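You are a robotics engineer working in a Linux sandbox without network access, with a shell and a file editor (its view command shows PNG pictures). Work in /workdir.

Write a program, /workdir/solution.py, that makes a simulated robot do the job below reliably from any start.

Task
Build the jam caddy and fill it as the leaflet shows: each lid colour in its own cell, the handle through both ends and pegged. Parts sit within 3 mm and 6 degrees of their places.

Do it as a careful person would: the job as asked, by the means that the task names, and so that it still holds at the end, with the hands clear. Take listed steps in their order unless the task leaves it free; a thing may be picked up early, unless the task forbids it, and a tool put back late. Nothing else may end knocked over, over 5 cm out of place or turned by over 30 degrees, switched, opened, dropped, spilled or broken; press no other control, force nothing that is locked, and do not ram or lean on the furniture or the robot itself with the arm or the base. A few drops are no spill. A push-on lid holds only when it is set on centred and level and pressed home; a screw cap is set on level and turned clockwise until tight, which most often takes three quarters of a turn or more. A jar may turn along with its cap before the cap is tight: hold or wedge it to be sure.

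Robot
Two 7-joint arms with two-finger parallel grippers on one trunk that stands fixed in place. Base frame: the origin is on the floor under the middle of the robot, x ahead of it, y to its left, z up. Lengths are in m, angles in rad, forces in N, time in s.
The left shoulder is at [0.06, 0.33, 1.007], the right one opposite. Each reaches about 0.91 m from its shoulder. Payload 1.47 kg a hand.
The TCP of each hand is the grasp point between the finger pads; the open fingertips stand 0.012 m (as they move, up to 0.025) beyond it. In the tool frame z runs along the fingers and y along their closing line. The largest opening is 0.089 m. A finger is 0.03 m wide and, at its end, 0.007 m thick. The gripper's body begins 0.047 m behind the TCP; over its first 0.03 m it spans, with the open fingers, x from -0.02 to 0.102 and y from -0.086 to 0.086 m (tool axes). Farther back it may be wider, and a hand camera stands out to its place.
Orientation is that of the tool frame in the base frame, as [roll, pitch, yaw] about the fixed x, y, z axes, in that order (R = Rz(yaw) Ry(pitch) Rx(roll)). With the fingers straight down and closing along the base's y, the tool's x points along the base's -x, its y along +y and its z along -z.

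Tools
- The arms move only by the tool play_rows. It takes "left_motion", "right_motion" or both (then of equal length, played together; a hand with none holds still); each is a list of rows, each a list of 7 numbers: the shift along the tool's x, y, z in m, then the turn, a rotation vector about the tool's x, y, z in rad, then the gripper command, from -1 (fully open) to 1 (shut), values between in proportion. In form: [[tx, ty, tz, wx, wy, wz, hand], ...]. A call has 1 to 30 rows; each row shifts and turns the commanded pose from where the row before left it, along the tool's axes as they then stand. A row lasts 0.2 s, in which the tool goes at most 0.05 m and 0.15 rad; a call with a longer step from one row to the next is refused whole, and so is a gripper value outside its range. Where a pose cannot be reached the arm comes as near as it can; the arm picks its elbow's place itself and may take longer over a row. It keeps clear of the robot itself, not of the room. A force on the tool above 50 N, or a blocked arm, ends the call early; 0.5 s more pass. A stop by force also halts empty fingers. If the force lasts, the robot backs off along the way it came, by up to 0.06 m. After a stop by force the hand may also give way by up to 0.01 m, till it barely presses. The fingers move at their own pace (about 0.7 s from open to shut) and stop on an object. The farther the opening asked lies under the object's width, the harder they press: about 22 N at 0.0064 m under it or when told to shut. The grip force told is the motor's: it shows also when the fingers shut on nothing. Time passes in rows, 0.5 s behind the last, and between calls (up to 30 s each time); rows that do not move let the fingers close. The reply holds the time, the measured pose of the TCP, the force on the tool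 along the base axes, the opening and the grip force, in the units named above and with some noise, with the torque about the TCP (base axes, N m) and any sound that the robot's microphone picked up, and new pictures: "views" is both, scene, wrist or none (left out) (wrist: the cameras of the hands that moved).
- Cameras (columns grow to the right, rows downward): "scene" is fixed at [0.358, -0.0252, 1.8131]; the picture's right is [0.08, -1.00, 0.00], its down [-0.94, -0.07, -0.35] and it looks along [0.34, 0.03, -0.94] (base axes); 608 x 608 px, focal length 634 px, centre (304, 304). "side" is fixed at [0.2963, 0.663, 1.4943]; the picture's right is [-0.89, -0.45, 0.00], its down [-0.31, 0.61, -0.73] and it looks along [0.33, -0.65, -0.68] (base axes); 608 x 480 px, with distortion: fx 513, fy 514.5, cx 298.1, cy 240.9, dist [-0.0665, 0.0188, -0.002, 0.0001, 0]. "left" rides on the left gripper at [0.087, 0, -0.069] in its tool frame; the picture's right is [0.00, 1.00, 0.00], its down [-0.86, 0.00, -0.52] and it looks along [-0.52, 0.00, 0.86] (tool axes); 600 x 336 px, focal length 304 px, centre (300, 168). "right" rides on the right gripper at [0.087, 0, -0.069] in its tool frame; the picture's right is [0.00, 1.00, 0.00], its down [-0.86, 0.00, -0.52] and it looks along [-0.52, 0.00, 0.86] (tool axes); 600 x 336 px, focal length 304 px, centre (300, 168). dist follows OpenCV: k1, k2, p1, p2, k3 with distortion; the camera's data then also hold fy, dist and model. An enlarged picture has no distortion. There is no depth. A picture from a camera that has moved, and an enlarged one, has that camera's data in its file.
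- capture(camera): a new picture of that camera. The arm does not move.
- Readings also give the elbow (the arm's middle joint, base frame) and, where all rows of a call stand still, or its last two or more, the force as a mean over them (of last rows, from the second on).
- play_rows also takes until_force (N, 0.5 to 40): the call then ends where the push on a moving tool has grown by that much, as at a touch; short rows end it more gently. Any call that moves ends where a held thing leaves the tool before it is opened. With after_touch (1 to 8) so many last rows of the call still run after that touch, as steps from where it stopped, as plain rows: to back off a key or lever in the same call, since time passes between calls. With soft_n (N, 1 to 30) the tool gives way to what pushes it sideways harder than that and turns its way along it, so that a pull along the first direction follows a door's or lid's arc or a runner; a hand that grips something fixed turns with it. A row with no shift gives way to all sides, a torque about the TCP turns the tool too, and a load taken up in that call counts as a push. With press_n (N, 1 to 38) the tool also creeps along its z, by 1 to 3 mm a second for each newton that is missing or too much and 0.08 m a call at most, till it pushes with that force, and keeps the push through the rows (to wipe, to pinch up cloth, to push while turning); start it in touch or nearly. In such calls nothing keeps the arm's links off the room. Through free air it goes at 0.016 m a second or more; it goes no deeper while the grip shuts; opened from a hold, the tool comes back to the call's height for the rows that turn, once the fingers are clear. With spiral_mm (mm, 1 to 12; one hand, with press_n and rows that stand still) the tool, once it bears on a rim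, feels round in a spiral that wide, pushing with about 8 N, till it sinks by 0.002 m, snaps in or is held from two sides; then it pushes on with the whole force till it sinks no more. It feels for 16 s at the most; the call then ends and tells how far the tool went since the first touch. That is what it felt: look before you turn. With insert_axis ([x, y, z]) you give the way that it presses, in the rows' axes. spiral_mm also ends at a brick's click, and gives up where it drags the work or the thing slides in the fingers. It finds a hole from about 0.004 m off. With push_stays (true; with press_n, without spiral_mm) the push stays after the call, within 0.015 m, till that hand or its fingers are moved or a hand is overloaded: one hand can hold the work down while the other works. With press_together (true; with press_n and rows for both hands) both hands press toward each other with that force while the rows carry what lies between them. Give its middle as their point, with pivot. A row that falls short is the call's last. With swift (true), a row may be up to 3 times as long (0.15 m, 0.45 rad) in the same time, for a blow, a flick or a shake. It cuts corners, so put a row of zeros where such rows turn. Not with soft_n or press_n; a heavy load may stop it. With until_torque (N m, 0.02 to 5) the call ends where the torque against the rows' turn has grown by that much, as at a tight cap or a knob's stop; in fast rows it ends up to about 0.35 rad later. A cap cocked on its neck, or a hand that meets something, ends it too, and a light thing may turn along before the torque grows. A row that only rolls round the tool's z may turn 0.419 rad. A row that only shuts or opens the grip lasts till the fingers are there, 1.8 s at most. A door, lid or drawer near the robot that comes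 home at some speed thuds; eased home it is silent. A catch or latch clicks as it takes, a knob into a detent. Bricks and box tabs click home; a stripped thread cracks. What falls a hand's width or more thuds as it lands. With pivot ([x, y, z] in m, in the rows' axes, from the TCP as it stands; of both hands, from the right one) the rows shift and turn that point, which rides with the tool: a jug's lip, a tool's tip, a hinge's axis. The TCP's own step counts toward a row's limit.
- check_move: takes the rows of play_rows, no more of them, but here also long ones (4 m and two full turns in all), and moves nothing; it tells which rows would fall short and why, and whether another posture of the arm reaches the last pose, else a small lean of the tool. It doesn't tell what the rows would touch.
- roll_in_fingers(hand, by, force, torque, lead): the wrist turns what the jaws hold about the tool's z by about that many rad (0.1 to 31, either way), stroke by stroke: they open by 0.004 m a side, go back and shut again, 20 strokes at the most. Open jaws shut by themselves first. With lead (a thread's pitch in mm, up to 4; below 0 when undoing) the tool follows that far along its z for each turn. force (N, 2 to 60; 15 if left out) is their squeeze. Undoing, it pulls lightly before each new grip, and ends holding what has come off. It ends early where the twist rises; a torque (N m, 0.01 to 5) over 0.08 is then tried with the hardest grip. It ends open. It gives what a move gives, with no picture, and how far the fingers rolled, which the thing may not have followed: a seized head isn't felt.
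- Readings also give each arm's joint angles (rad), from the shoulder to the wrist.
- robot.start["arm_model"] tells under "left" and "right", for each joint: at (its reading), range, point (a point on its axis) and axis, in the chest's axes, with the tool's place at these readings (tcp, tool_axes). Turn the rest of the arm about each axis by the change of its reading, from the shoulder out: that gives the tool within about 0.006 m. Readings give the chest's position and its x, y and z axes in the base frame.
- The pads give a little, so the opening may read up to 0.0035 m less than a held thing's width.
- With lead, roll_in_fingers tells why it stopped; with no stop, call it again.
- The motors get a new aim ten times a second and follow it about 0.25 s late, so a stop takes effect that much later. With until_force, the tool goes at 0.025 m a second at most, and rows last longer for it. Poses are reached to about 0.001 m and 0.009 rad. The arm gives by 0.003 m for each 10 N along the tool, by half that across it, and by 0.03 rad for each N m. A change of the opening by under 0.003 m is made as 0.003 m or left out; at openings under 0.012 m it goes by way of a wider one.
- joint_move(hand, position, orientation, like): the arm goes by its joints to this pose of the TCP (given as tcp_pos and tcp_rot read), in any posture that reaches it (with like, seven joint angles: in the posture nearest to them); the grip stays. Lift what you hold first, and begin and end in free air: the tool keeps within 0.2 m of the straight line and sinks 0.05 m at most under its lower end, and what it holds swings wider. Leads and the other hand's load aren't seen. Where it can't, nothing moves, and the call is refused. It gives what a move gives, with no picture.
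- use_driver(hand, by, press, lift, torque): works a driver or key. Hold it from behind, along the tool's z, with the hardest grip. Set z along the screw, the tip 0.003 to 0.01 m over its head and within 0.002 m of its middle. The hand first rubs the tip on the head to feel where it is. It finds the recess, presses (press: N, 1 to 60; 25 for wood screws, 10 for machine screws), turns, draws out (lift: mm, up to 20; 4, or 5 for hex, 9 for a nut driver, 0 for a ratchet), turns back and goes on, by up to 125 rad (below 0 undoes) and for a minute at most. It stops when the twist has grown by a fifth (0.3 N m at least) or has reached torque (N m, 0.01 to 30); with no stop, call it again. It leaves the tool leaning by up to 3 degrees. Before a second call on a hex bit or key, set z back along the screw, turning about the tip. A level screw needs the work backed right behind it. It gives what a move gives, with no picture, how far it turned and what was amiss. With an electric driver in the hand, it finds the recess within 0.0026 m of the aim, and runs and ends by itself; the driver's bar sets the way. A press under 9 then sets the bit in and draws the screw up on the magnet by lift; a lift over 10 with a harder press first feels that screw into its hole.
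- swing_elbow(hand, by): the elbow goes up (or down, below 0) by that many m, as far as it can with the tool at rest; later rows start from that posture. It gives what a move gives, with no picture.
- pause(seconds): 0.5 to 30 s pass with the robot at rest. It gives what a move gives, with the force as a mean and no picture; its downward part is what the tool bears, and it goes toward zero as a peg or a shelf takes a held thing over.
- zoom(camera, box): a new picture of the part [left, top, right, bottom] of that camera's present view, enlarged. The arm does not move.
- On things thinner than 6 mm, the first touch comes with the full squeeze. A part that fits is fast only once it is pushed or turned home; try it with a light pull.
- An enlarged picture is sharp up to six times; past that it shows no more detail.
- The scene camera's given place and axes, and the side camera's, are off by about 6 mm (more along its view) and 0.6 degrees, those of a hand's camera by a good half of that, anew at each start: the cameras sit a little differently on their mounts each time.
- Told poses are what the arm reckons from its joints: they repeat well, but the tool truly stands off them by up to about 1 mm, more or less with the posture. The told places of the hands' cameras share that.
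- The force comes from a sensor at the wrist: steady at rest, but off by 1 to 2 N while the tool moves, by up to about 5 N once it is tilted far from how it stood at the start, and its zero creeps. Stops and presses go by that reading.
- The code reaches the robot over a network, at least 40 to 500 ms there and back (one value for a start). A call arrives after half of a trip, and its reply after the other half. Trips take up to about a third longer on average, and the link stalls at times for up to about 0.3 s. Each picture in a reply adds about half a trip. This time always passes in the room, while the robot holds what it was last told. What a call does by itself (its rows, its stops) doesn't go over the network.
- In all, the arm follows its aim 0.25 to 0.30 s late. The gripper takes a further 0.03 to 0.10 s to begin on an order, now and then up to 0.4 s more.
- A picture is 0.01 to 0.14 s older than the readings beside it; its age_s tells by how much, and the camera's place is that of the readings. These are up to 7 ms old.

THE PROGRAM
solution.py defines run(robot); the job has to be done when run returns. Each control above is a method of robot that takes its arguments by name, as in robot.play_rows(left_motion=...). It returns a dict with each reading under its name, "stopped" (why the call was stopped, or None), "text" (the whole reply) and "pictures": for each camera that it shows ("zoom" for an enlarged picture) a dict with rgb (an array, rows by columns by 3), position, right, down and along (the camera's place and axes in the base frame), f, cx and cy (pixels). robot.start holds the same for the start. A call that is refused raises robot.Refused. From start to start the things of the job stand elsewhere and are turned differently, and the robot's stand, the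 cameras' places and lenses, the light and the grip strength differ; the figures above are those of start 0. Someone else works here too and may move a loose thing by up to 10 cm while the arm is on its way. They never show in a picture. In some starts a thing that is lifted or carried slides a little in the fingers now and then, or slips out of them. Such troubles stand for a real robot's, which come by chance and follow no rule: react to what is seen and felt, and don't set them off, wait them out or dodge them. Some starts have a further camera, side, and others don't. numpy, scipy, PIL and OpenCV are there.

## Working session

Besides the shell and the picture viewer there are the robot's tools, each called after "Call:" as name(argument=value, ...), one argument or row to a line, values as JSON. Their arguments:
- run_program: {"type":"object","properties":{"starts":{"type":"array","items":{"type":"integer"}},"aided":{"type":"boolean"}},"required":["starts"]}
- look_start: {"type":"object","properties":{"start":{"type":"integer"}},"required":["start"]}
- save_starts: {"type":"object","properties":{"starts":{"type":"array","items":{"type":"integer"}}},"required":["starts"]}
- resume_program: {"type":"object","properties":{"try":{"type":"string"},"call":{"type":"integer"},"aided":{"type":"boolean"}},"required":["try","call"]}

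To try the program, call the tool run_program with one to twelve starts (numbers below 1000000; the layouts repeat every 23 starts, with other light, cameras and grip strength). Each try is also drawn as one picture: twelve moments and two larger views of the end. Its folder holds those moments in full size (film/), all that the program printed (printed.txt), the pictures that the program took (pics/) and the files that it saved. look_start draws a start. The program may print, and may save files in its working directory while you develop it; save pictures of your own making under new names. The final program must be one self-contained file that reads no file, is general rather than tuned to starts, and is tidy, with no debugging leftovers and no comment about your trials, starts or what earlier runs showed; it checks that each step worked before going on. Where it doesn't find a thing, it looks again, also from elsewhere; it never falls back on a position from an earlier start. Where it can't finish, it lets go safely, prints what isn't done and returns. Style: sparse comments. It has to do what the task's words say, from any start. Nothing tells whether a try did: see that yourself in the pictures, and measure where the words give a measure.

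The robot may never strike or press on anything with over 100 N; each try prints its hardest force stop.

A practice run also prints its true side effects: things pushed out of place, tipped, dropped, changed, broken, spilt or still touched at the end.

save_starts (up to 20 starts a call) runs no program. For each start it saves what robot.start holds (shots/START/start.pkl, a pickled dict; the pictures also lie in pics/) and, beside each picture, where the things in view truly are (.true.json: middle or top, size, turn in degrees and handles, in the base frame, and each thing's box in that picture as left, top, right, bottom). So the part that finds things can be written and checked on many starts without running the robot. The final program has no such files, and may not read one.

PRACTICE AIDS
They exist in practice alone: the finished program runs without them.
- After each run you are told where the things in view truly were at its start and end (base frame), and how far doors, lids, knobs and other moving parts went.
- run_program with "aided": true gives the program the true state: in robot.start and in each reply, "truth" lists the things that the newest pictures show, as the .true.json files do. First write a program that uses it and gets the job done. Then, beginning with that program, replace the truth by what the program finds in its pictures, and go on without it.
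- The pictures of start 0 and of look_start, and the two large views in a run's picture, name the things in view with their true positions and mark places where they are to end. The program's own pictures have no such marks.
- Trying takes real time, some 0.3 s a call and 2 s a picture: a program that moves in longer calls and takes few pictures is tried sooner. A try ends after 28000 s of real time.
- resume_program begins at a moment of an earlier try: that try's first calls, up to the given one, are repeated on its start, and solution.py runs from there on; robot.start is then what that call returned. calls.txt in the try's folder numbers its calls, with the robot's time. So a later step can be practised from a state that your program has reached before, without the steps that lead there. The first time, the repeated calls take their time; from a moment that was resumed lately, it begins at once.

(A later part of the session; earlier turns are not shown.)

```bash
cd /workdir && cat src/5_job.py
```

```text
# ---------------------------------------------------------------- grasps

# Width between the pads, then the choices: fingertip height, offset along the thing, lean of the hand.
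GRASPS = {
    "slat": (6.8, (15,), (0,), (25, 20, 15, 30)),
    "long divider": (11.8, (15,), (0, -8), (20, 15, 25)),
    "short divider": (5.8, (15,), (31, 27, 35), (20, 15, 25)),
    "jar": (45.0, (43, 46, 48), (0,), (10, 0, 20)),
    "handle": (16.0, (-2, 2), (95,), (10, 0, 20)),
    "peg": (14.0, (24, 26), (0, 6), (20, 10, 30)),
}
TOP, FLANK, BOTTOM = 0, 1, 2


def grasp(width, height, offset, lean):
    """The tool's pose in the axes of a thing that it pinches across x."""
    height += 15.5 * np.sin(np.radians(abs(lean)))
    return shift(0, offset, height) @ tool(90, lean) @ shift(z=-tip_reach(width))


def grasps(kind, side):
    """The width and the tool's pose, in the thing's axes, of each grasp from that side of it."""
    if side == TOP:
        width, *choices = GRASPS[kind]
        return [(width, grasp(width, *choice)) for choice in itertools.product(*choices)]
    if kind in ROUND:
        width, height, depth = (46.0, 19, 10) if kind == "jar" else (6.0, 3, 3)
        return [(width, shift(z=height) @ tool(90, s * 90 * side) @ shift(z=depth - tip_reach(width))) for s in BOTH]
    thick, length, high = np.ptp(SHAPES[kind].corners, axis=0)
    width, depth = (high, thick) if side == FLANK else (thick, high)
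    return [(width, shift(z=high / 2) @ turn(y=s * 90 * side) @ grasp(width, max(1 - depth / 2, -8), offset, lean))
            for offset in (length / 2 - 17, 17 - length / 2, 0) for lean in (0, 10) for s in BOTH]


def spins(kind):
    """The turns that leave a thing looking the same."""
    return [turn(z=a) for a in range(0, 360, 15 if kind in ROUND else 180)]


def cheapest(options):
    return min(options, key=lambda option: option[0], default=(np.inf,))


# ---------------------------------------------------------------- the job

# Heights over its goal: where a thing is aimed from, and where it meets a rim.
RIMS = {"slat": (42, 38), "long divider": (42, 38), "short divider": (38, 34, 17), "jar": (44, 36), "peg": (27, 21)}
# How far short of its goal a thing is first let go.
SHORT = {"handle": (0, -18, 0), "peg": (0, 0, 10)}
NUDGES = ((1, 0), (-1, 0), (0, 1), (0, -1), (1, 1), (-1, -1), (-1, 1), (1, -1), (2, 0), (-2, 0), (0, 2), (0, -2))
TRAVEL_Z = BOARD_Z + PEAK + 25
WORKPLACE = shift(x=-180)
USELESS, IN_PLACE = 9.0, 4.0


class Job:
    def __init__(self, robot):
        self.rig = Rig(robot)
        self.hands = self.left, self.right = tuple(self.rig.hands.values())
        self.world, self.racks, self.parts, self.done = [], {}, [], []
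        self.board = self.frame = self.workplace = None

    def other(self, hand):
        return self.right if hand is self.left else self.left

    def place(self, thing):
        if thing.parent is None:
            return thing.pose
        if isinstance(thing.parent, str):
            return self.rig.hands[thing.parent].pose @ thing.pose
        return self.place(thing.parent) @ thing.pose

    def attach(self, thing, parent):
        pose = self.place(thing)
        thing.pose, thing.parent = inv(self.place(parent)) @ pose if parent else pose, parent

    def lose(self, thing):
        self.attach(thing, None)
        self.world.remove(thing)

    def misfit(self, thing):
        """How far a thing is from its goal, and the spin that brings its axes round to the goal's."""
        off = inv(self.place(thing.base) @ thing.goal) @ self.place(thing)
        spin = turn(z=-(heading(off) if thing.kind in ROUND else 180 * round(heading(off) / 180)))
        return apart(thing.shape, off @ spin, np.eye(4)), spin

    # ------------------------------------------------------------ planning

    def clearance(self, shape, T, thing):
        return min(gap(shape, T, SURROUNDINGS, self.board.pose),
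                   *(gap(shape, T, o.shape, self.place(o)) for o in self.world if o is not thing))

    def strain(self, hand, T, opening, thing=None):
        """How awkward a pose of the hand is, by reach, wrist, slant, nearness to the wall and clearance."""
        outward = -apply(inv(self.board.pose) @ T, (0, 0, -WRIST_BACK))[1]
        cost = sum(max(0, excess) ** 2 for excess in (
            (45 - hand.spare_reach(T)) / 14, (abs(hand.wrist_turn(T)) - 95) / 24,
            (30 - hand.wrist_bend(T)) / 5, (130 - tilt(T)) / 5, (outward - 400) / 18))
        if cost < USELESS:
            cost += (max(0, 5 - self.clearance(hand_at(opening), T, thing)) / 1.6) ** 2
        return cost

    def post(self, hand, thing):
        """Where the hand's camera sees the other hand set the thing in."""
        aside = hand.sign * (70 if thing.kind == "short divider" else 120 * (thing.goal[1, 3] * hand.sign > 80))
        middle = self.frame.pose[:3, 3]
        return camera_at(middle + (-140, 210 * hand.sign + aside, 275), middle + (0, aside / 2, 60), -70 * hand.sign)

    def ending(self, hand, thing, width, H):
        """The strain of setting the thing in with this grasp, its goal spun to suit, and the tool there."""
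        options, post = [], self.post(self.other(hand), thing)
        for goal in (thing.goal @ spin for spin in spins(thing.kind)):
            T = self.place(thing.base) @ shift(*SHORT.get(thing.kind, (0, 0, 0))) @ goal @ H
            cost = self.strain(hand, T, width + 8, thing)
            if thing.kind == "handle" and (hand is self.left or (goal @ H)[1, 3] > -80):
                cost = np.inf
            if cost < USELESS:
                room = min(gap(hand_at(OPEN), raised(T, z), hand_at(OPEN), post) for z in (50, 110))
                cost += (max(0, 25 - room) / 8) ** 2
            options.append((cost, goal, T))
        return cheapest(options)

    def choose(self, thing):
        """Hand, width, tool and thing in tool for the easiest pick, if possible one that suits the goal too."""
        hands = sorted(self.hands, key=lambda hand: -hand.sign * (thing.pose[1, 3] - self.frame.pose[1, 3]))
        rolls = (0,) if thing.kind in ROUND else (0, 5, -5)
        for (side, direct), hand in itertools.product(((TOP, 1), (TOP, 0), (FLANK, 0), (BOTTOM, 0)), hands):
            options = []
            for rank, (width, H) in enumerate(grasps(thing.kind, side)):
                end, _, liked = self.ending(hand, thing, width, H) if direct else (0, None, tool(180))
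                if end < USELESS:
                    cost, T = cheapest(
                        (self.strain(hand, T, width + 16, thing) + abs(roll) / 4 + 1 - T[:3, 2] @ liked[:3, 2]
                         + abs(heading(T) % 360 - heading(liked) % 360) / 300, T)
                        for spin in spins(thing.kind) for roll in rolls
                        for T in [thing.pose @ spin @ shift(z=6) @ turn(y=roll) @ shift(z=-6) @ H])
                    options.append((max(cost, end) + 0.3 * min(cost, end) + 0.05 * rank, hand, width, T, inv(H)))
                    if options[-1][0] < 0.6:
                        break
            cost, *best = cheapest(options)
            if cost < USELESS + 2:
                return best
        raise Trouble(f"there is no way to take the {thing.name}")

    def meeting(self, giver, thing):
        """Where the held thing is to be for the other hand to take it, and that hand's width and grasp."""
        taker, S, options = self.other(giver), inv(thing.pose), []
        middle = shift(self.frame.pose[0, 3], self.frame.pose[1, 3], TRAVEL_Z + 70)
        for side in (TOP, FLANK):
            for width, plain in grasps(thing.kind, side):
                end = min(self.ending(taker, thing, width, plain)[0], 20) if side == TOP else 40
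                for H in (spin @ plain for spin in spins(thing.kind)):
                    up = -S[:3, 2] - H[:3, 2]
                    room = min(gap(hand_at(giver.opening + 12), S @ shift(z=-a), hand_at(width + 16), H @ shift(z=-b))
                               for a, b in ((0, 0), (0, 35), (35, 0))) if norm(up) > 1.1 else 0
                    if room > 3:
                        ahead = unit(np.cross(H[:3, 2] - S[:3, 2] + (S - H)[:3, 3] / 300, up)) * giver.sign
                        axes = np.eye(4)
                        axes[:3, :3] = ahead, np.cross(unit(up), ahead), unit(up)
                        for angle in span(45, 15):
                            M = middle @ turn(z=angle) @ axes @ shift(*-(S + H)[:3, 3] / 2)
                            cost = max(self.strain(h, M @ G, width, thing) for h, G in ((giver, S), (taker, H)))
                            if cost < USELESS:
                                options.append((cost + end + (angle / 25) ** 2 + 20 / room, M, width, H))
        if not options:
            raise Trouble(f"the {thing.name} cannot be passed to the other hand")
        return cheapest(options)[1:]

    # ------------------------------------------------------------ moving

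    def on_own_side(self, hand, T):
        return hand.sign * (T[1, 3] - self.frame.pose[1, 3]) > 100

    def above(self, hand, T):
        hang = T[2, 3] - apply(T @ hand.load.pose, hand.load.shape.corners)[:, 2].min() if hand.load else 0
        return hand.within_reach(raised(T, max(0.0, TRAVEL_Z + max(hang, 30) - T[2, 3])))

    def travel(self, hand, T):
        """Go to T over the top of everything."""
        hand.tuck()
        if apart(hand_at(0), hand.pose, T) < 25:
            hand.move(T)
        else:
            hand.move(self.above(hand, hand.aim), self.above(hand, T), T, stride=30 if hand.load else 45)
            hand.tuck()
        if norm((hand.pose - T)[:3, 3]) > 15:
            raise Trouble(f"the {hand.side} hand does not get where it is sent")

    def park(self, hand):
        """Take the hand out of the way, and what it holds to a place over the board."""
        T = shift(400, 150 * hand.sign, 850) @ tool(180 - 90 * hand.sign)
        if hand.load:
            place = apply(self.board.pose, (-170, 230 * hand.sign, 0)) - hand.aim[:3, 3]
            self.travel(hand, self.above(hand, shift(*place) @ hand.aim))
        elif apart(hand_at(0), hand.pose, T) > 20:
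            if hand.pose[0, 3] > 500:
                self.travel(hand, self.above(hand, T))
            if not hand.repose(T):
                self.travel(hand, T)

    def watch(self, hand, thing):
        T = self.post(hand, thing)
        if apart(hand_at(0), hand.pose, T) > 20:
            self.travel(hand, T)

    # ------------------------------------------------------------ seeing

    def halves(self):
        return [self.rig.look("scene", apply(self.board.pose, box(-260, 60, -20 * s, 470 * s, 0, 40))) for s in BOTH]

    def circle(self, hand, point):
        """Pictures of a point from four sides."""
        views = []
        for yaw, lean, distance in ((90, 42, 270), (100, 0, 230), (180, 20, 200), (255, 10, 230)):
            T = tool(yaw * hand.sign, lean)
            T = shift(*(point - apply(T @ HAND_CAMERA, (0, 0, distance)))) @ T
            T = self.above(hand, T)
            while gap(hand_at(OPEN), T, SURROUNDINGS, self.board.pose) < 25:
                T = shift(*(10 * unit(np.array([550, 0]) - T[:2, 3]))) @ T
            if hand.wrist_bend(T) > 12:
                self.travel(hand, T)
                views.append(self.rig.look(hand.side))
        return views

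    def survey(self):
        """Find the board and the parts with the scene camera. Returns the parts and the pictures."""
        for hand in self.hands[::-1]:
            self.park(hand)
        view = self.rig.look("scene")
        self.board = Thing("board", shift(790, 0, BOARD_Z), "cream")
        self.board.pose, _ = match(view, self.board, [], [self.board.pose], 150, span(8, 1), 3.0)
        self.world, things, halves = [self.board], [], self.halves()
        for kind, colour in PARTS:
            things.append(Thing(kind, self.board.pose @ WORKPLACE, colour))
            things[-1].pose, score = search([view] if kind == "frame" else halves, things[-1], self.world, self.board)
            if score > FOUND or kind == "frame":
                self.world.append(things[-1])
        self.frame, self.workplace = things[0], shift(*(self.board.pose @ WORKPLACE)[:3, 3])
        return things[1:], halves

    def read_leaflet(self):
        leaflet = apply(self.board.pose, box(50, 250, -250, 200, 0, 150))
        plan = read_plan(self.rig.look("scene", leaflet), self.board.pose)
        for y in (-100, 0):
            if not plan:
                eye, target = apply(self.board.pose, [(-110, y, 300), (110, y, 60)])
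                self.travel(self.right, self.right.within_reach(camera_at(eye, target, 290)))
                plan = read_plan(self.rig.look("right"), self.board.pose)
        if not plan:
            raise Trouble("the leaflet cannot be read")
        return plan

    def calibrate(self, hand):
        """Find how the hand's camera sits, from views of the frame."""
        views = self.circle(hand, self.frame.pose[:3, 3] + 60 * UP)
        self.frame.pose = raised(self.frame.pose, BOARD_Z - self.frame.pose[2, 3])
        free = {self.frame: (6, 6, 0.2, 0, 0, 3), self.rig.mounts[hand.side]: HAND_MOUNT}
        fit(views, [self.frame], self.world, free, COARSE)
        share, _ = fit(views, [self.frame], self.world, free | {v: OWN_VIEW for v in views})[self.frame]
        if share < 0.65:
            raise Trouble("the frame does not match its pictures")
        self.park(hand)

    def calibrate_scene(self, halves):
        """Find how the scene camera sits, and correct what it showed of the loose things."""
        frame, mount = self.frame, self.rig.mounts["scene"]
        view = self.rig.look("scene", apply(frame.pose, 1.3 * frame.shape.corners))
        error = shift(*(frame.pose - scan([view], frame, self.world, span(45, 1.5), span(45, 1.5), 0, 0, 0, 0))[:3, 3])
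        mount.pose = inv(view.told) @ error @ view.pose
        loose = [thing for thing in self.world if thing is not frame]
        for thing in loose:
            thing.pose = error @ thing.pose
        if fit([view], [frame], self.world, {mount: SCENE_MOUNT}, COARSE)[frame][0] < 0.6:
            raise Trouble("the frame does not match its picture")
        for thing in loose[1:]:
            sight(halves[int(thing.pose[1, 3] < frame.pose[1, 3])], thing, loose, 15)
        self.racks = {t: Thing("holder", t.pose, shape=HOLDERS[t.kind]) for t in loose if t.kind in HOLDERS}
        self.world += self.racks.values()

    def check_frame(self):
        """Find the frame again, and bring it back if it has been moved."""
        frame = self.frame
        view = self.rig.look("scene", apply(frame.pose, box(-180, 180, -210, 210, 0, PEAK)))
        for reach, angle in ((12, 4), (110, 30)):
            start = scan([view], frame, self.world, span(reach, 2), span(reach, 2), 0, 0, 0, span(angle, 1.5))
            if settle([view], frame, self.world, [(frame.pose, FINE), (start, COARSE)], ON_BOARD)[0] > 0.55:
                return self.draw_frame_near()
< truncated lines 288-372 >
...hift(0.7 * (frame.pose - end)[0, 3]) @ end, end)),
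                          stride=12)
                frame.pose = end
                hand.grip(30)
                hand.move(raised(hand.aim, 70))
                hand.grip(OPEN)
                sight(self.rig.look(hand.side), frame, self.world, 30)
        raise Trouble("the frame cannot be brought within reach")

    def take(self, thing):
        """Pick a loose thing up. Returns the hand."""
        for _ in range(5):
            hand, width, T, held = self.choose(thing)
            if self.on_own_side(hand, T):
                self.watch(self.other(hand), thing)
            else:
                self.park(self.other(hand))
            if self.approach(hand, thing, width, T):
                hand.hold(thing, held)
                if not hand.move(raised(hand.aim, 25), stride=8, guard=12):
                    self.release(hand, None)
                    raise Trouble(f"the {thing.name} is stuck")
                hand.move(hand.within_reach(raised(hand.aim, 50)), stride=20)
                return hand
        raise Trouble(f"the fingers do not get hold of the {thing.name}")

    def hand_over(self, giver, thing):
        """Pass the held thing to the other hand, which takes it from a better side. Returns that hand."""
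        taker = self.other(giver)
        M, width, H = self.meeting(giver, thing)
        self.park(taker)
        self.travel(giver, M @ inv(thing.pose))
        taker.grip(width + 16)
        self.travel(taker, M @ H @ shift(z=-90))
        views = [self.rig.look(hand.side) for hand in self.hands]
        views.append(self.rig.look("scene", apply(M, thing.shape.corners)))
        seen = scan(views, thing, self.world, span(6, 1.5), span(12, 1.5), span(6, 1.5), 0, 0, 0)
        settle(views, thing, self.world, [(thing.pose, COARSE), (seen, FINE)], 6 * (2,))
        T = self.place(thing) @ H
        taker.move(T @ shift(z=-45))
        if not (taker.move(T, guard=4) and taker.pinch(width)):
            taker.move(T @ shift(z=-90))
            self.park(taker)
            raise Trouble(f"the {thing.name} does not pass to the other hand")
        giver.load = None
        taker.hold(thing, inv(H))
        giver.grip(giver.opening + 12)
        giver.move(giver.aim @ shift(z=-90), stride=15)
        self.park(giver)
        giver.grip(OPEN)
        return taker

    def fetch(self, thing):
        """Get the thing into a hand that can set it in. Returns the hand and the goal, spun to suit."""
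        hand = self.rig.hands.get(thing.parent) or self.take(thing)
        for _ in range(4):
            cost, goal, _ = self.ending(hand, thing, hand.width, inv(thing.pose))
            if cost < USELESS + 5:
                if not self.on_own_side(hand, hand.pose):
                    self.park(hand)
                self.watch(self.other(hand), thing)
                return hand, goal
            hand = self.hand_over(hand, thing)
        raise Trouble(f"the {thing.name} cannot be turned the right way up")

    # ------------------------------------------------------------ setting in

    def line_up(self, hand, thing, where, way=-UP, point=(0, 0, 0)):
        """Look and correct until the held thing stands at where(), judged at that point of it."""
        for _ in range(3):
            self.inspect(hand, thing)
            off = apart(thing.shape, self.place(thing), where())
            if off > 2.5:
                hand.move(where() @ inv(thing.pose), guard=5)
            hand.trim(where() @ inv(thing.pose), apply(thing.pose, point), way)
            if off < 4:
                break

    def ease(self, hand, way, lead):
        """Feel the held thing past a rim that lies lead ahead; where it catches, try beside."""
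        start, calm, across = hand.aim, hand.feel(), np.eye(3)[np.abs(way) < 0.5]
        nudges, aside, depth, clear = iter(NUDGES), np.zeros(3), lead + 2, 0
        path = []
        while clear < 2:
            arrived = hand.move(*path, shift(*(aside + depth * way)) @ start, stride=3, guard=3, rest=3)
            if arrived and (calm - hand.force) @ way < 0.7:
                clear, depth, path = clear + (not path), depth + 2, []
                continue
            nudge = next(nudges, None)
            if nudge is None:
                return False
            back = hand.aim if arrived else shift(*(-2 * way)) @ hand.aim
            path = [back, shift(*(nudge @ across - aside)) @ back]
            aside, clear = nudge @ across, 0
        return True

    def seat(self, hand, thing, goal):
        """Lower the held thing into its place. The long divider passes between the ends askew."""
        entry, *rims = RIMS[thing.kind]
        last, swing = SHORT.get(thing.kind, (0, 0, 0))[2], 22 * (thing.kind == "long divider")

        def over(height, angle=0.0):
            return self.place(thing.base) @ raised(goal, height) @ turn(z=angle)

        def level():
            return (inv(over(0)) @ self.place(thing))[2, 3]

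        self.travel(hand, self.above(hand, over(entry, swing) @ inv(thing.pose)))
        self.inspect(hand, thing)
        hand.move(over(110 if swing else entry + 20, swing) @ inv(thing.pose))
        hand.move(over(entry + 1, swing) @ inv(thing.pose), guard=5)
        if swing:
            self.inspect(hand, thing)
            hand.move(over(entry + 1) @ inv(thing.pose), guard=5)
        for _ in range(2):
            self.line_up(hand, thing, lambda: over(entry))
            if all(self.ease(hand, -UP, round(level() - rim)) for rim in rims):
                hand.step(UP * (last - level() - (0 if last else 3)), stride=10, guard=6)
                if level() < last + 2.5:
                    return
            hand.step(UP * (entry + 3 - level()), stride=10)
        raise Trouble(f"the {thing.name} does not go in")

    def release(self, hand, parent):
        thing, hand.load = hand.load, None
        self.attach(thing, parent)
        hand.grip(hand.opening + 8)
        hand.move(hand.within_reach(withdrawn(hand.aim, 50)), stride=15)
        hand.grip(OPEN)

    def thread(self, bar):
        """Pass the handle through both ends from the right. Returns the hand."""
        hand, goal = self.right, bar.goal

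        def short_by(distance):
            return self.frame.pose @ shift(y=-distance) @ goal

        def to_go():
            return -(inv(self.frame.pose) @ self.place(bar))[1, 3]

        def push(distance, **options):
            return hand.step(self.frame.pose[:3, 1] * distance, stride=5, **options)

        hole = apply(inv(self.place(bar)) @ self.frame.pose, (0, -GABLE_OUT, HOLE_Z)) - bar.shape.middle
        if hand.load or norm(hole[::2]) > 6 or abs(hole[1]) > 119:
            hand, goal = self.fetch(bar)
            self.travel(hand, short_by(119 + GABLE_OUT + 25) @ inv(bar.pose))
            self.inspect(hand, bar)
        else:
            bar.pose = bar.pose @ self.misfit(bar)[1]
            self.take_end(bar)
            hand.move(short_by(to_go()) @ inv(bar.pose), guard=8)
        tip = apply(inv(goal), (0, 119, HOLE_Z))
        try:
            for face in (119 + GABLE_OUT, 119 - GABLE_IN):
                for attempt in range(4):
                    if to_go() < face - 3:
                        break
                    if attempt == 3:
                        raise Trouble("the handle does not go through")
                    hand.move(short_by(face + 6) @ inv(bar.pose), stride=10, guard=8)
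                    self.line_up(hand, bar, lambda: short_by(face + 4), self.frame.pose[:3, 1], tip)
                    if self.ease(hand, self.frame.pose[:3, 1], round(to_go() - face + 2)):
                        break
                    push(to_go() - face - 6)
        except Trouble:
            if hand.load:
                push(to_go() - 119 - GABLE_OUT - 15, guard=10)
            raise
        room = -GABLE_OUT - 20 - apply(inv(self.frame.pose) @ hand.pose, (0, 0, tip_reach(16)))[1]
        if room < to_go():
            push(room, guard=8)
            self.release(hand, self.frame)
            self.take_end(bar)
        for _ in range(4):
            push(round(to_go()), guard=10)
            self.inspect(hand, bar)
            if abs(to_go()) < 0.7:
                break
        self.release(hand, self.frame)
        return hand

    def take_end(self, bar):
        """Pinch the right end of the handle where it stands out of the frame."""
        hand = self.right
        self.watch(self.left, bar)
        T = self.place(bar) @ self.misfit(bar)[1] @ turn(z=180) @ grasp(16.0, -2, 115, 10)
        self.travel(hand, raised(T, 40))
        hand.grip(30)
        if not (hand.move(T, guard=6) and hand.pinch(16.0)):
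            raise Trouble("the handle's end is not between the fingers")
        hand.hold(bar, inv(hand.pose) @ self.place(bar))

    def press_home(self, hand, peg):
        """Push on the head of a peg that stands in its hole."""
        top = shift(*apply(self.place(peg.base) @ peg.goal, (0, 0, PEG_H)))
        poses = [top @ tool(yaw, lean) @ shift(z=-tip_reach(0)) for lean in (5, 15, 25) for yaw in range(90, 271, 15)]
        _, T = cheapest((self.strain(hand, T, 0, peg) + abs(wrap(heading(T) - heading(hand.aim))) / 90, T) for T in poses)
        hand.grip(0)
        hand.move(self.above(hand, hand.aim), self.above(hand, T), raised(T, 15))
        hand.move(raised(T, -4), stride=5, guard=12)
        hand.move(hand.within_reach(raised(hand.aim, 50)), stride=15)
        hand.grip(OPEN)
        peg.pose, peg.parent = peg.goal, peg.base

    def set_in(self, thing):
        """Bring a part to its goal from wherever it is, and see that it sits there."""
        if thing not in self.world:
            self.locate(thing)
        off = self.misfit(thing)[0] if thing.parent is None else np.inf
        if off > IN_PLACE:
            hand = self.left
            if thing.kind == "handle":
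                hand = self.thread(thing)
            elif not (thing.kind == "peg" and off < 12):
                hand, goal = self.fetch(thing)
                self.seat(hand, thing, goal)
                self.release(hand, thing.base)
            if thing.kind == "peg":
                self.press_home(hand, thing)
            self.watch(self.other(hand), thing)
            self.inspect(hand, thing)
            if self.misfit(thing)[0] > IN_PLACE:
                raise Trouble(f"the {thing.name} does not sit in its place")
        thing.pose = thing.pose @ self.misfit(thing)[1]
        self.attach(thing, self.frame)
        self.done.append(thing)

    # ------------------------------------------------------------ the whole

    def prepare(self):
        """Find everything, fetch the frame, and list the parts with their goals in the leaflet's order."""
        things, halves = self.survey()
        plan = self.read_leaflet()
        self.draw_frame_near()
        for hand in sorted(self.hands, key=lambda hand: -hand.pose[0, 3]):
            self.calibrate(hand)
        self.calibrate_scene(halves)
        for thing in things:
            if thing not in self.world:
                self.locate(thing)
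        things.sort(key=lambda thing: thing.pose[0, 3])
        parts = []

        def add(name, base, goal):
            thing = next(t for t in things if t.name == name and t not in parts)
            thing.base, thing.goal = base, goal
            parts.append(thing)
            return thing

        for side in BOTH:
            add("slat", self.frame, shift(side * SLAT_X, 0, FLOOR))
        spine = add("long divider", self.frame, shift(z=FLOOR))
        for side in BOTH:
            add("short divider", spine, shift(y=-side * NOTCH_Y) @ turn(z=90))
        for (row, column), colour in plan.items():
            add(f"{colour} jar", self.frame, shift((2 * row - 1) * CELL_X, (column - 1) * CELL_Y, FLOOR))
        bar = add("handle", self.frame, shift(z=HOLE_Z - 8))
        for side in BOTH:
            add("peg", bar, shift(0, side * PEG_Y, 16 - PEG_SHAFT))
        self.parts, self.workplace = parts, self.frame.pose

    def clear_hands(self):
        """Note what has fallen, and take both hands up and out of the way."""
        for thing in [t for t in self.world if t.parent and t not in (*self.done, self.left.load, self.right.load)]:
            self.lose(thing)
        for hand in sorted(self.hands, key=lambda hand: hand.pose[2, 3]):
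            if not hand.load:
                hand.grip(max(hand.opening + 8, 20))
            if hand.pose[0, 3] > 500 and not hand.move(self.above(hand, hand.aim), guard=10):
                raise Trouble(f"the {hand.side} hand does not come free")
            self.park(hand)
            if not hand.load:
                hand.grip(OPEN)

    def set_down(self, hand):
        """Put what the hand holds on a free spot of the board."""
        thing = hand.load
        corners = apply(self.place(thing), thing.shape.corners)
        foot = np.r_[corners.mean(0)[:2], corners[:, 2].min()]
        spots = apply(self.board.pose, [(x, y * hand.sign, 0) for x in range(-220, 0, 20) for y in range(140, 400, 30)])
        _, T = cheapest((self.strain(hand, T, hand.opening + 8, thing)
                         + sum(max(0, 15 - gap(thing.shape, T @ thing.pose, o.shape, self.place(o)))
                               for o in self.world if o not in (thing, self.board)), T)
                        for T in (shift(*(spot - foot)) @ hand.aim for spot in spots))
        self.travel(hand, raised(T, 30))
        hand.move(raised(T, -5), guard=4)
        self.release(hand, None)

    def insist(self, step, *arguments):
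        for attempts_left in range(5, -1, -1):
            try:
                if attempts_left < 5:
                    self.clear_hands()
                    if self.parts:
                        self.check_frame()
                return step(*arguments)
            except Trouble as trouble:
                if not attempts_left:
                    raise
                print(f"Trying again: {trouble}.")

    def finish(self):
        """Leave nothing in the hands, and the hands clear."""
        for hand in self.hands:
            try:
                if hand.load:
                    self.clear_hands()
                    self.set_down(hand)
            except Trouble:
                if hand.load:
                    self.release(hand, None)
        self.clear_hands()

    def run(self):
        try:
            self.insist(self.prepare)
            for part in self.parts:
                self.insist(self.set_in, part)
            print("The caddy is built and filled.")
        except Exception as error:
            names = [part.name for part in self.parts if part not in self.done] or ["every part"]
            print(f"Not done, because {error}. Still to be set in: {', '.join(names)}.")
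        try:
            self.finish()
        except Trouble as trouble:
            print(f"The hands are not clear: {trouble}.")


def run(robot):
    Job(robot).run()
```

```bash
cd /workdir && sed -n 280,380p src/5_job.py
```

```text
    def check_frame(self):
        """Find the frame again, and bring it back if it has been moved."""
        frame = self.frame
        view = self.rig.look("scene", apply(frame.pose, box(-180, 180, -210, 210, 0, PEAK)))
        for reach, angle in ((12, 4), (110, 30)):
            start = scan([view], frame, self.world, span(reach, 2), span(reach, 2), 0, 0, 0, span(angle, 1.5))
            if settle([view], frame, self.world, [(frame.pose, FINE), (start, COARSE)], ON_BOARD)[0] > 0.55:
                return self.draw_frame_near()
        raise Trouble("the frame is not to be seen")

    def locate(self, thing):
        """Search for a thing that has fallen or was not seen, however it lies."""
        last = apply(thing.pose, thing.shape.middle)
        points = list(apply(self.board.pose, [(x, y, 0) for x in (-180, -20) for y in (-330, -120, 120, 330)]))
        points = [last] + sorted(points, key=lambda point: norm(point - last))
        for _ in range(len(points) + 2):
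            point = np.r_[points.pop(0)[:2], BOARD_Z + 25]
            hand = self.left if point[1] > self.frame.pose[1, 3] else self.right
            views = self.circle(hand, point)
            self.park(hand)
            views.append(self.rig.look("scene", point + box(-150, 150, -150, 150, -25, 75)))
            body = carve(views, thing, self.world, point)
            if len(body) > 8 and recognise(views, thing, self.world, body):
                return self.world.append(thing)
            if len(body) > 8 and norm(body.mean(0)[:2] - point[:2]) > 50:
                points.insert(0, body.mean(0))
            if not points:
                break
        raise Trouble(f"the {thing.name} is not to be found")

    def inspect(self, hand, thing):
        """Measure the frame and a thing held over it or set in it, with three cameras."""
        points = np.vstack([apply(self.place(t), t.shape.corners) for t in (thing, self.frame)])
        views = [self.rig.look(hand.side), self.rig.look(self.other(hand).side, points), self.rig.look("scene", points)]
        free = {self.frame: (2, 2, 0.3, 0, 0, 1.5), thing: IN_HAND if thing is hand.load else IN_CADDY}
        if thing.base is not self.frame:
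            free[thing.base] = (0.5, 1, 0.5, 0.3, 1, 0.3) if thing.kind == "peg" else (0.5, 0.5, 0.1, 0, 0.5, 0.3)
        settle(views, self.frame, self.world, [(self.frame.pose, FINE), (self.frame.pose, COARSE)], free[self.frame])
        starts = [(thing.pose, FINE), (thing.pose, COARSE)]
        if thing is hand.load:
            starts.append((scan(views, thing, self.world, 0, span(21, 1.5), span(14, 2), span(14, 2), 0, 0), FINE))
        settle(views, thing, self.world, starts, free[thing])
        tally = fit(views, list(free), self.world, free | dict(zip(views, (OWN_VIEW, FAR_VIEW, FAR_VIEW))))
        if tally[self.frame][0] < 0.5:
            raise Trouble("the frame is not where it was")
        if tally[thing][0] < 0.45:
            raise Trouble(f"the {thing.name} is not where it should be")

    # ------------------------------------------------------------ taking

    def approach(self, hand, thing, width, T, play=16):
        """Look at a loose thing from above and from near by, and pinch it. T is the tool for where it was last seen."""
        planned = thing.pose
        self.travel(hand, hand.within_reach(withdrawn(T, 75)))
        view = self.rig.look(hand.side)
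        if not (sight(view, thing, self.world, 30) or sight(view, thing, self.world, 130)):
            if thing is not self.frame:
                self.lose(thing)
            raise Trouble(f"the {thing.name} is not to be seen")
        if thing.kind in ROUND:
            thing.pose = shift(*(thing.pose - planned)[:3, 3]) @ planned
        if apart(thing.shape, planned, thing.pose) > 20:
            return False
        rack = self.racks.pop(thing, None)
        if rack and norm((rack.pose - thing.pose)[:3, 3]) < 20:
            rack.pose = thing.pose
        T, seen = thing.pose @ inv(planned) @ T, thing.pose
        hand.grip(width + play)
        hand.move(withdrawn(T, 35))
        if not sight(self.rig.look(hand.side), thing, self.world):
            hand.move(hand.within_reach(withdrawn(T, 75)))
            if not sight(self.rig.look(hand.side), thing, self.world):
                return False
        if hand.move(T, guard=6) and hand.pinch(width):
            thing.pose = seen
            return True
        hand.move(hand.within_reach(withdrawn(hand.aim, 50)), stride=15)
        return False

    def draw_frame_near(self):
        """Slide the frame to the near edge of the board, where both hands reach all of it."""
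        frame, goal = self.frame, self.workplace
        for _ in range(6):
            frame.pose = frame.pose @ turn(z=180 * round(heading(frame.pose) / 180))
            if apart(frame.shape, frame.pose, goal) < 15:
                return
            _, hand, H = cheapest((-min(40, hand.spare_reach(frame.pose @ H)), hand, H)
                                  for lean in (20, 30, 40, 50) for hand in self.hands if not hand.load
                                  for H in [shift(0, 89.3 * hand.sign, PEAK) @ tool(180, lean)])
            self.park(self.other(hand))
            if self.approach(hand, frame, 7.9, frame.pose @ H, play=37):
                end = shift(*goal[:2, 3], frame.pose[2, 3])
                hand.move(*(T @ inv(frame.pose) @ hand.aim for T in (shift(0.7 * (frame.pose - end)[0, 3]) @ end, end)),
                          stride=12)
                frame.pose = end
                hand.grip(30)
                hand.move(raised(hand.aim, 70))
                hand.grip(OPEN)
                sight(self.rig.look(hand.side), frame, self.world, 30)
        raise Trouble("the frame cannot be brought within reach")
```

```bash
cd /workdir && cat src/3_arm.py src/4_world.py src/9_dev.py
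```

```text
# ---------------------------------------------------------------- the robot

UPPER_ARM, FOREARM, WRIST_BACK, WRIST_SIDE = 297.7, 351.2, 247.0, 76.0


class Trouble(Exception):
    """A step that could not be finished."""


def tool(yaw, lean=0.0):
    """Fingers down. At yaw 90 the camera is on the right, at 180 on the far side; leaning raises it."""
    return turn(z=yaw) @ POINT_DOWN @ turn(y=lean)


def raised(T, height):
    return shift(z=height) @ T


def withdrawn(T, distance):
    """The tool drawn back as straight up as its pads allow."""
    way = UP - T[2, 1] * T[:3, 1]
    return shift(*(distance * way / norm(way))) @ T


def camera_at(eye, target, yaw):
    """The tool's pose that points its camera from the eye at the target."""
    along = unit(target - eye)
    right = turn(z=yaw)[:3, 1]
    right = unit(right - along * (right @ along))
    T = shift(*eye)
    T[:3, :3] = np.c_[right, np.cross(along, right), along]
    return T @ inv(HAND_CAMERA)


def steps_between(A, B, stride):
    """Poses from A to B; the hand turns by way of yaw 180, where the wrist has room."""
    a, b = heading(A) % 360, heading(B) % 360
    RA, RB = turn(z=-a) @ shift(*-A[:3, 3]) @ A, turn(z=-b) @ shift(*-B[:3, 3]) @ B
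    angle = abs(b - a) + norm(untwist(inv(RA) @ RB)[3:])
    count = max(1, int(np.ceil(max(norm(B[:3, 3] - A[:3, 3]) / stride, angle / 7.5))))
    return [shift(*(A[:3, 3] + t * (B[:3, 3] - A[:3, 3]))) @ turn(z=a + t * (b - a)) @ blend(RA, RB, t)
            for t in np.arange(1, count + 1) / count]


class Hand:
    def __init__(self, rig, side, start):
        self.rig, self.side, self.sign = rig, side, 1 if side == "left" else -1
        self.shoulder = (np.array(start["chest position"]) + start["arm_model"][side]["point"][1]) * 1000
        self.command, self.load, self.width = -1.0, None, 0.0
        self.read(start)
        self.aim = self.pose

    def read(self, reply):
        if f"{self.side}_tcp_pos" in reply:
            self.pose = shift(*np.array(reply[f"{self.side}_tcp_pos"]) * 1000)
            self.pose[:3, :3] = Rotation.from_euler("xyz", reply[f"{self.side}_tcp_rot"]).as_matrix()
            self.opening = reply[f"{self.side}_width"] * 1000
            self.force = np.array(reply.get(f"{self.side}_mean force", reply[f"{self.side}_ft_force"]))
            self.joints = np.array(reply[f"{self.side}_joint angles"])
            self.elbow = np.array(reply[f"{self.side}_elbow"]) * 1000

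    def wrist(self, T):
        """From the shoulder to the end of the forearm."""
        back = apply(T, (0, 0, -WRIST_BACK)) - self.shoulder
        return back - WRIST_SIDE * unit(back - T[:3, 2] * (back @ T[:3, 2]))

    def spare_reach(self, T):
        return UPPER_ARM + FOREARM - norm(self.wrist(T))

    def wrist_bend(self, T):
        """The angle from the forearm to the tool, with the elbow on top. Near 0 the arm flails."""
        wrist = self.wrist(T)
        length = norm(wrist)
        corner = np.arccos(np.clip((length ** 2 + FOREARM ** 2 - UPPER_ARM ** 2) / (2 * length * FOREARM), -1, 1))
        pitch = np.arcsin(wrist[2] / length) - corner - 0.22
        return np.degrees(np.arccos(np.r_[np.cos(pitch) * unit(wrist[:2]), np.sin(pitch)] @ T[:3, 2]))

    def bearing(self, T):
        x, y, _ = apply(T, (0, 0, -WRIST_BACK)) - self.shoulder
        return np.degrees(np.arctan2(y, x))

    def wrist_turn(self, T):
        return heading(T) % 360 - 180 - self.bearing(T)

    def within_reach(self, T):
        while self.spare_reach(T) < 15:
            T = shift(*(5 * unit(self.shoulder[:2] - T[:2, 3]))) @ T
        return T

    def play(self, steps, guard=None):
        """Play rows. Tells whether they ended at a touch."""
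        rows = [[*map(float, s[:3] / 1000), *map(float, np.radians(s[3:])), self.command] for s in steps]
        options = {f"{self.side}_motion": rows} | ({"until_force": guard} if guard else {})
        stopped = self.rig.call("play_rows", **options)["stopped"] or ""
        if self.load and ("left the tool" in stopped or self.opening < self.width / 2):
            self.aim, thing, self.load = self.pose, self.load, None
            raise Trouble(f"the {thing.name} has slipped from the fingers")
        if "blocked" in stopped or (stopped and not guard and "left the tool" not in stopped):
            self.aim = self.pose
            raise Trouble(f"the {self.side} arm has met something")
        return bool(stopped)

    def move(self, *poses, stride=40.0, guard=None, rest=0):
        """Go through the poses, stopping at a push of guard newtons. Tells whether the hand got there."""
        path = [self.aim]
        for T in poses:
            path += steps_between(path[-1], T, stride)
        steps = [untwist(inv(A) @ B) for A, B in zip(path, path[1:])] + rest * [np.zeros(6)]
        stopped = any(self.play(steps[i:i + 30], guard) for i in range(0, len(steps), 30))
        passed = [blend(A, B, t) for A, B in zip(path, path[1:]) for t in np.linspace(0, 1, 41)] if stopped else path[-1:]
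        aim = min(passed, key=lambda T: norm(untwist(inv(T) @ self.pose)))
        miss = untwist(inv(aim) @ self.pose)
        on_track = norm(miss[:3]) < 3 and norm(miss[3:]) < 1.5
        self.aim = aim if on_track else self.pose
        return on_track and not stopped

    def step(self, by, **options):
        return self.move(shift(*by) @ self.aim, **options)

    def trim(self, T, point, way):
        """Bring a point of the tool as near to its place, across way, as the arm's steps of a millimetre allow."""
        for _ in range(2):
            angles = untwist(T @ inv(self.pose))[3:]
            angles[np.abs(angles) < 0.33] = 0
            swing = turn(*angles)
            off = apply(T, point) - self.pose[:3, 3] - apply(swing, self.pose[:3, :3] @ point)
            off = np.where(np.abs(off) < 0.6 + np.abs(way), 0, np.round(off))
            if not (off.any() or angles.any()):
                break
            self.move(shift(*(self.aim[:3, 3] + off)) @ swing @ shift(*-self.aim[:3, 3]) @ self.aim, guard=5)

    def feel(self):
        self.play(np.zeros((3, 6)))
        return self.force

    def grip(self, opening):
        self.command = float(np.clip(1 - 2 * opening / OPEN, -1, 1))
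        self.play(np.zeros((1, 6)))

    def pinch(self, width):
        """Shut the fingers. Tells whether something of that width is between them; if not, they open again."""
        before = self.opening
        self.grip(0)
        if max(-3.5, -width / 2) < self.opening - width < 2:
            return True
        self.grip(before)
        return False

    def hold(self, thing, pose):
        thing.parent, thing.pose, self.load, self.width = self.side, pose, thing, self.opening

    def tuck(self):
        """Raise an elbow that has drifted outward."""
        outward = self.sign * unit(np.cross(UP, self.wrist(self.pose)))
        if (self.elbow - self.shoulder) @ outward > 50:
            self.rig.call("swing_elbow", hand=self.side, by=0.1)

    def repose(self, T):
        """Go to T by the joints, ending with the elbow on top."""
        turns = np.radians([-self.bearing(T), self.wrist_turn(T)]) * self.sign
        try:
            self.rig.call("joint_move", hand=self.side, position=(T[:3, 3] / 1000).tolist(),
                          orientation=Rotation.from_matrix(T[:3, :3]).as_euler("xyz").tolist(),
                          like=[float(turns[0]), 0.0, 0.0, 1.8, 0.0, 1.3, float(turns[1])])
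        except Trouble:
            return False
        self.aim = self.pose
        return norm(self.pose[:3, 3] - T[:3, 3]) < 10


class Rig:
    def __init__(self, robot):
        self.robot = robot
        self.hands = {side: Hand(self, side, robot.start) for side in ("left", "right")}
        self.mounts = {camera: Mount() for camera in ("scene", "left", "right")}
        self.lenses = {camera: View(camera, robot.start["pictures"][camera], mount, {})
                       for camera, mount in self.mounts.items()}

    def call(self, name, **arguments):
        try:
            reply = getattr(self.robot, name)(**arguments)
        except self.robot.Refused as refusal:
            raise Trouble(f"a call was refused ({refusal})") from refusal
        for hand in self.hands.values():
            hand.read(reply)
        return reply

    def look(self, camera, points=None, most=4.0):
        """A new picture, enlarged onto the points if any are given."""
        lens = self.lenses[camera]
        size = lens.size
        if points is not None:
            if camera in self.hands:
                lens.told = self.hands[camera].pose @ HAND_CAMERA
            uv = lens.project(points)[0].clip(0, lens.size)
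            low, high = uv.min(0), uv.max(0)
            size = lens.size * np.clip(((high - low + 16) / lens.size).max(), 1 / most, 1)
        if size[0] < 0.9 * lens.size[0]:
            corner = ((low + high - size) / 2).clip(0, lens.size - size)
            reply = self.call("zoom", camera=camera, box=[int(round(v)) for v in (*corner, *(corner + size))])
            picture = reply["pictures"]["zoom"]
        else:
            picture = self.call("capture", camera=camera)["pictures"][camera]
        view = View(camera, picture, lens.mount, {s: (h.pose, h.opening) for s, h in self.hands.items()}, lens.cream)
        lens.cream = view.cream
        return view


# ---------------------------------------------------------------- what stands where

PARTS = ([("frame", "wood"), ("handle", "wood")] + [("jar", colour) for colour in LIDS]
         + 2 * [("slat", "paint")] + [("long divider", "pine")] + 2 * [("short divider", "pine")]
         + 2 * [("peg", "pink")])
RESTING = {"handle": 10.0, "peg": 1.0}
FOUND = 0.4
# How far a pose may be off, for the fits.
ON_BOARD, IN_CADDY, IN_HAND = (6, 6, 0.5, 0, 0, 3), (1.5, 1.5, 2, 1, 1, 1), (0.4, 3, 3, 3, 0.5, 0.3)
OWN_VIEW, FAR_VIEW = (0.3, 0.3, 0.3, 0.04, 0.04, 0.04), (1, 1, 1, 0.1, 0.1, 0.1)
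HAND_MOUNT, SCENE_MOUNT = (3, 3, 3, 0.4, 0.4, 0.4), (6, 6, 10, 0.6, 0.6, 0.6)


def match(view, thing, world, guesses, reach, turns, cell=1.5):
    """The pose near any of the guesses at which the thing's colour shows best, and its score."""
    taken = [(o.shape, view.place(o)) for o in world if o is not thing and o.kind not in ("board", "holder")]
    known = ~(view.cover(taken, 2) | view.cover(view.hand_shapes(), 5))
    for board in (o for o in world if o.kind == "board" and o is not thing):
        where = apply(inv(board.pose), view.ground(view.grid * view.size, BOARD_Z))
        near_part = (where[..., 0] > -252) & (where[..., 0] < 62) & (np.abs(where[..., 1]) < 455)
        known &= cv2.resize(near_part.astype(np.float32), view.rgb.shape[1::-1]) > 0.5
    like, shape = view.colour(thing.colour), MARKS.get(thing.kind, thing.shape)
    turns = (0,) if thing.kind in MARKS else turns
    return max((spot(view, shape, like, known, guess, reach, turns, cell) for guess in guesses),
               key=lambda found: found[1], default=(thing.pose, 0.0))


def search(views, thing, world, board):
    """Look for the thing all over the near part of the board. Returns its pose and score."""
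    best = thing.pose, 0.0
    tiles = [board.pose @ shift(x, y, RESTING.get(thing.kind, 0)) for x in (-190, -50) for y in range(-420, 421, 140)]
    for turns in ((0,), span(90, 10)):
        for view in views:
            guesses = [T for T in tiles if view.inside(view.project(T[:3, 3])[0], -20)]
            pose, _ = match(view, thing, world, guesses, 80, turns, 2.0)
            best = max(best, match(view, thing, world, [pose], 12, span(6, 1.5)), key=lambda b: b[1])
        if best[1] > 1.3 * FOUND:
            break
    return best


def sight(view, thing, world, reach=0):
    """Fix a loose thing's pose from one picture, if it shows within reach of where it was."""
    before = thing.pose
    standing = tilt(before) < 0.5 and before[2, 3] < BOARD_Z + 11
    starts = [(before, COARSE[2:])]
    if reach and standing:
        turns, cell = (span(6, 2), 1.0) if reach < 50 else (span(90, 5), 2.0)
        seen, _ = match(view, thing, world, [before], reach, turns, cell)
        for thing.pose in (before, seen):
            turns = 0 if thing.kind in ROUND else span(4, 1)
            starts.append((scan([view], thing, world, span(10, 1), span(18, 1.5), 0, 0, 0, turns), FINE))
        starts.append((seen, COARSE))
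    share, tint = settle([view], thing, world, starts, ON_BOARD if standing else 6 * (0.7,))
    if share > (0.6 if reach and standing else 0.45) and (tint > 0.25 or thing.kind == "frame"):
        return True
    thing.pose = before
    return False


def carve(views, thing, world, centre):
    """The largest body of points near the centre that have the thing's colour in the pictures and are nothing else."""
    grid = np.stack(np.meshgrid(centre[0] + span(150, 3), centre[1] + span(150, 3), BOARD_Z + np.arange(2, 135, 3)), -1)
    votes = seen = 0
    for view in views:
        uv, depth = view.project(grid)
        column, row = np.moveaxis(uv.round().clip(0, view.size - 1).astype(int), -1, 0)
        known = view.inside(uv) & (depth > 30) & ~view.cover(view.hand_shapes(), 4)[row, column]
        votes, seen = votes + known * view.colour(thing.colour)[row, column], seen + known
    like = votes / np.maximum(seen, len(views) - 1)
    for other in world:
        if other is not thing and other.kind not in ("board", "holder"):
            live = like > 0.4
            like[live] *= other.shape.distance(apply(inv(views[0].place(other)), grid[live])) > 5
    labels, count = ndimage.label(like > max(0.4, 0.7 * like.max()), np.ones((3, 3, 3)))
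    return grid[labels == 1 + np.bincount(labels.ravel())[1:].argmax()] if count else grid[:0, 0, 0]


def recognise(views, thing, world, body):
    """Fit the thing, in any attitude, to a body of points of its colour. Tells whether it matches."""
    centre, mark = body.mean(0), MARKS.get(thing.kind, thing.shape)
    if thing.kind in ROUND:
        attitudes = [np.eye(4), turn(x=180)] + [turn(z=a) @ turn(x=b) for a in range(0, 360, 30) for b in (45, 90)]
    else:
        length = np.linalg.svd(body - centre, full_matrices=False)[2][0]
        along = turn(z=np.degrees(np.arctan2(-length[0], length[1]))) @ turn(x=np.degrees(np.arcsin(length[2])))
        attitudes = [along @ turn(y=a) for a in range(0, 360, 30)]
    starts = [(thing.pose, COARSE)]
    for T in attitudes:
        thing.pose = shift(*centre) @ T @ shift(*-mark.middle)
        thing.pose = raised(thing.pose, max(0.0, BOARD_Z - apply(thing.pose, thing.shape.corners)[:, 2].min()))
        starts.append((scan(views, thing, world, span(12, 2), span(15, 2.5), span(15, 2), 0, 0, 0), COARSE))
    share, tint = settle(views, thing, world, starts, (10, 10, 10, 15, 15, 15))
    if thing.kind in ("slat", "handle") and tilt(thing.pose) > 90:
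        thing.pose = thing.pose @ shift(*mark.middle) @ turn(y=180) @ shift(*-mark.middle)
    return share > 0.5 and tint > 0.3




# ================= dev hooks =================
import pickle, re, sys, time, copy, traceback
np.set_printoptions(precision=2, suppress=True, linewidth=200)
LOG = open("log.txt", "w", buffering=1) if not sys.modules.get("tools") else sys.stdout
TXT = open("texts.txt", "w", buffering=1) if not sys.modules.get("tools") else None
N = {"call": 0, "fit": 0, "view": 0, "t0": time.time()}
def log(*a): print(*a, file=LOG)
def p4(T): return f"({T[0,3]:.1f},{T[1,3]:.1f},{T[2,3]:.1f} h{heading(T):.2f} t{tilt(T):.1f})"
_call = Rig.call
def call(self, name, **k):
    r = _call(self, name, **k); N["call"] += 1
    if name not in ("capture", "zoom"):
        h = self.hands[k.get("hand") or ("left" if "left_motion" in k else "right")]
        snd = [l for l in r["text"].split("\n") if re.match(r"\s*(sound|heard|micro|note|warn)", l, re.I)]
        log(f"  #{N['call']} {name[:5]} {h.side[0]} {p4(h.pose)} w{h.opening:.1f} F{h.force} sp{h.spare_reach(h.pose):.0f} j7 {h.joints[6]:.1f} ey{h.elbow[1]:.0f}",
            k.get("until_force", ""), (r["stopped"] or "")[:75], r.get("heard") or "")
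        N["text"] = r["text"]; TXT.write(f"#{N['call']} {sorted(set(r) - set(self.robot.start))} {r['text']}\n")
    return r
Rig.call = call
_look = Rig.look
def look(self, *a, **k):
    v = _look(self, *a, **k); N["view"] += 1; v.id = N["view"]; return v
Rig.look = look
def strip(v):
    return dict(camera=v.camera, rgb=cv2.imencode(".png", v.rgb)[1], told=v.told, f=v.f, centre=v.centre, hands=v.hands, cream=v.cream, mount=v.mount.pose, nudge=v.nudge)
def dump(name, views, world, **more):
    idx = {id(t): i for i, t in enumerate(world)}
    W = [(t.kind, t.pose, t.colour, idx.get(id(t.parent), t.parent) if isinstance(t.parent, Thing) else t.parent, [k for k, s in HOLDERS.items() if s is t.shape]) for t in world]
    pickle.dump(dict(views=[strip(v) for v in views], world=W, **more), open(name + ".pkl", "wb"))
_fit = fit
QUIET = [0]
def fit(views, used, world, free, reaches=FINE):
    if QUIET[0]: return _fit(views, used, world, free, reaches)
    N["fit"] += 1; before = {t: t.pose for t in used}
    dump(f"fit{N['fit']:03d}", views, world, used=[world.index(t) for t in used if t in world], reaches=reaches,
         free=[(("thing", world.index(k)) if isinstance(k, Thing) else ("view", views.index(k)) if isinstance(k, View) else ("mount", [v.camera for v in views if v.mount is k][0]), s) for k, s in free.items()])
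    out = _fit(views, used, world, free, reaches)
    log(f" fit{N['fit']}", *[f"{t.name} {out[t][0]:.2f}/{out[t][1]} d{untwist(inv(before[t]) @ t.pose)}" for t in used],
        *[f"mount {untwist(k.pose)}" for k in free if isinstance(k, Mount)], "nudge", *[f"{norm(k.nudge[:3,3]):.2f}" for k in free if isinstance(k, View)])
    return out
_settle = settle
def settle(views, thing, world, starts, spread):
    QUIET[0] += 1; b = starts[0][0]
    try: r = _settle(views, thing, world, starts, spread)
    finally: QUIET[0] -= 1
    N["settled"] = r
    if apart(thing.shape, b, thing.pose) > 1.5 and not N.get("sighting"): log(f" settle {thing.name} {r[0]:.2f} {r[1]:.2f} d{untwist(inv(b) @ thing.pose)}")
    return r
_sight = sight
def sight(view, thing, world, reach=0):
    if view.camera != "scene": dump(f"sight{view.id:03d}", [view], world, used=[world.index(thing)])
    N["sighting"] = 1; b = thing.pose; ok = _sight(view, thing, world, reach); N["sighting"] = 0
    log(f" sight{view.id} {thing.name} r{reach} {ok} {N['settled'][0]:.2f} {N['settled'][1]:.2f} {p4(thing.pose)} moved {apart(thing.shape, b, thing.pose):.1f}"); return ok
_carve = carve
def carve(views, thing, world, centre):
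    dump(f"carve{views[-1].id:03d}", views, world + [thing], used=[len(world)], centre=centre)
    b = _carve(views, thing, world, centre); log(f" carve{views[-1].id} {thing.name} at {centre} -> {len(b)}", b.mean(0) if len(b) else ""); return b
def traced(name):
    f = getattr(Job, name)
    def g(self, *a, **k):
        log(f"{name} {' '.join(x.name if isinstance(x, Thing) else x.side for x in a if isinstance(x, (Thing, Hand)))} [call {N['call']}, {time.time() - N['t0']:.0f}s]")
        r = f(self, *a, **k)
        if name == "choose": log("   ->", r[0].side, r[1], p4(r[2]), "held", untwist(r[3]))
        if name == "set_in": log("   => ", a[0].name, p4(a[0].pose), f"misfit {self.misfit(a[0])[0]:.1f}")
        if name == "locate": log("   found ", a[0].name, p4(a[0].pose))
        if name == "line_up": log("   lined", untwist(inv(a[2]()) @ self.place(a[1])))
        if name == "ease": log("   eased", r)
        return r
    setattr(Job, name, g)
for n in "survey draw_frame_near calibrate calibrate_scene seat release set_in choose thread take_end press_home line_up ease locate hand_over clear_hands check_frame set_down finish".split():
    traced(n)
def tinit(self, *a): log("TROUBLE", *a); Exception.__init__(self, *a)
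Trouble.__init__ = tinit
_insist = Job.insist
def insist(self, step, *a):
    try: return _insist(self, step, *a)
    except Exception:
        log(traceback.format_exc()[-900:]); dump("end", [self.rig.look(c) for c in ("scene", "left", "right")], self.world); raise
Job.insist = insist
```

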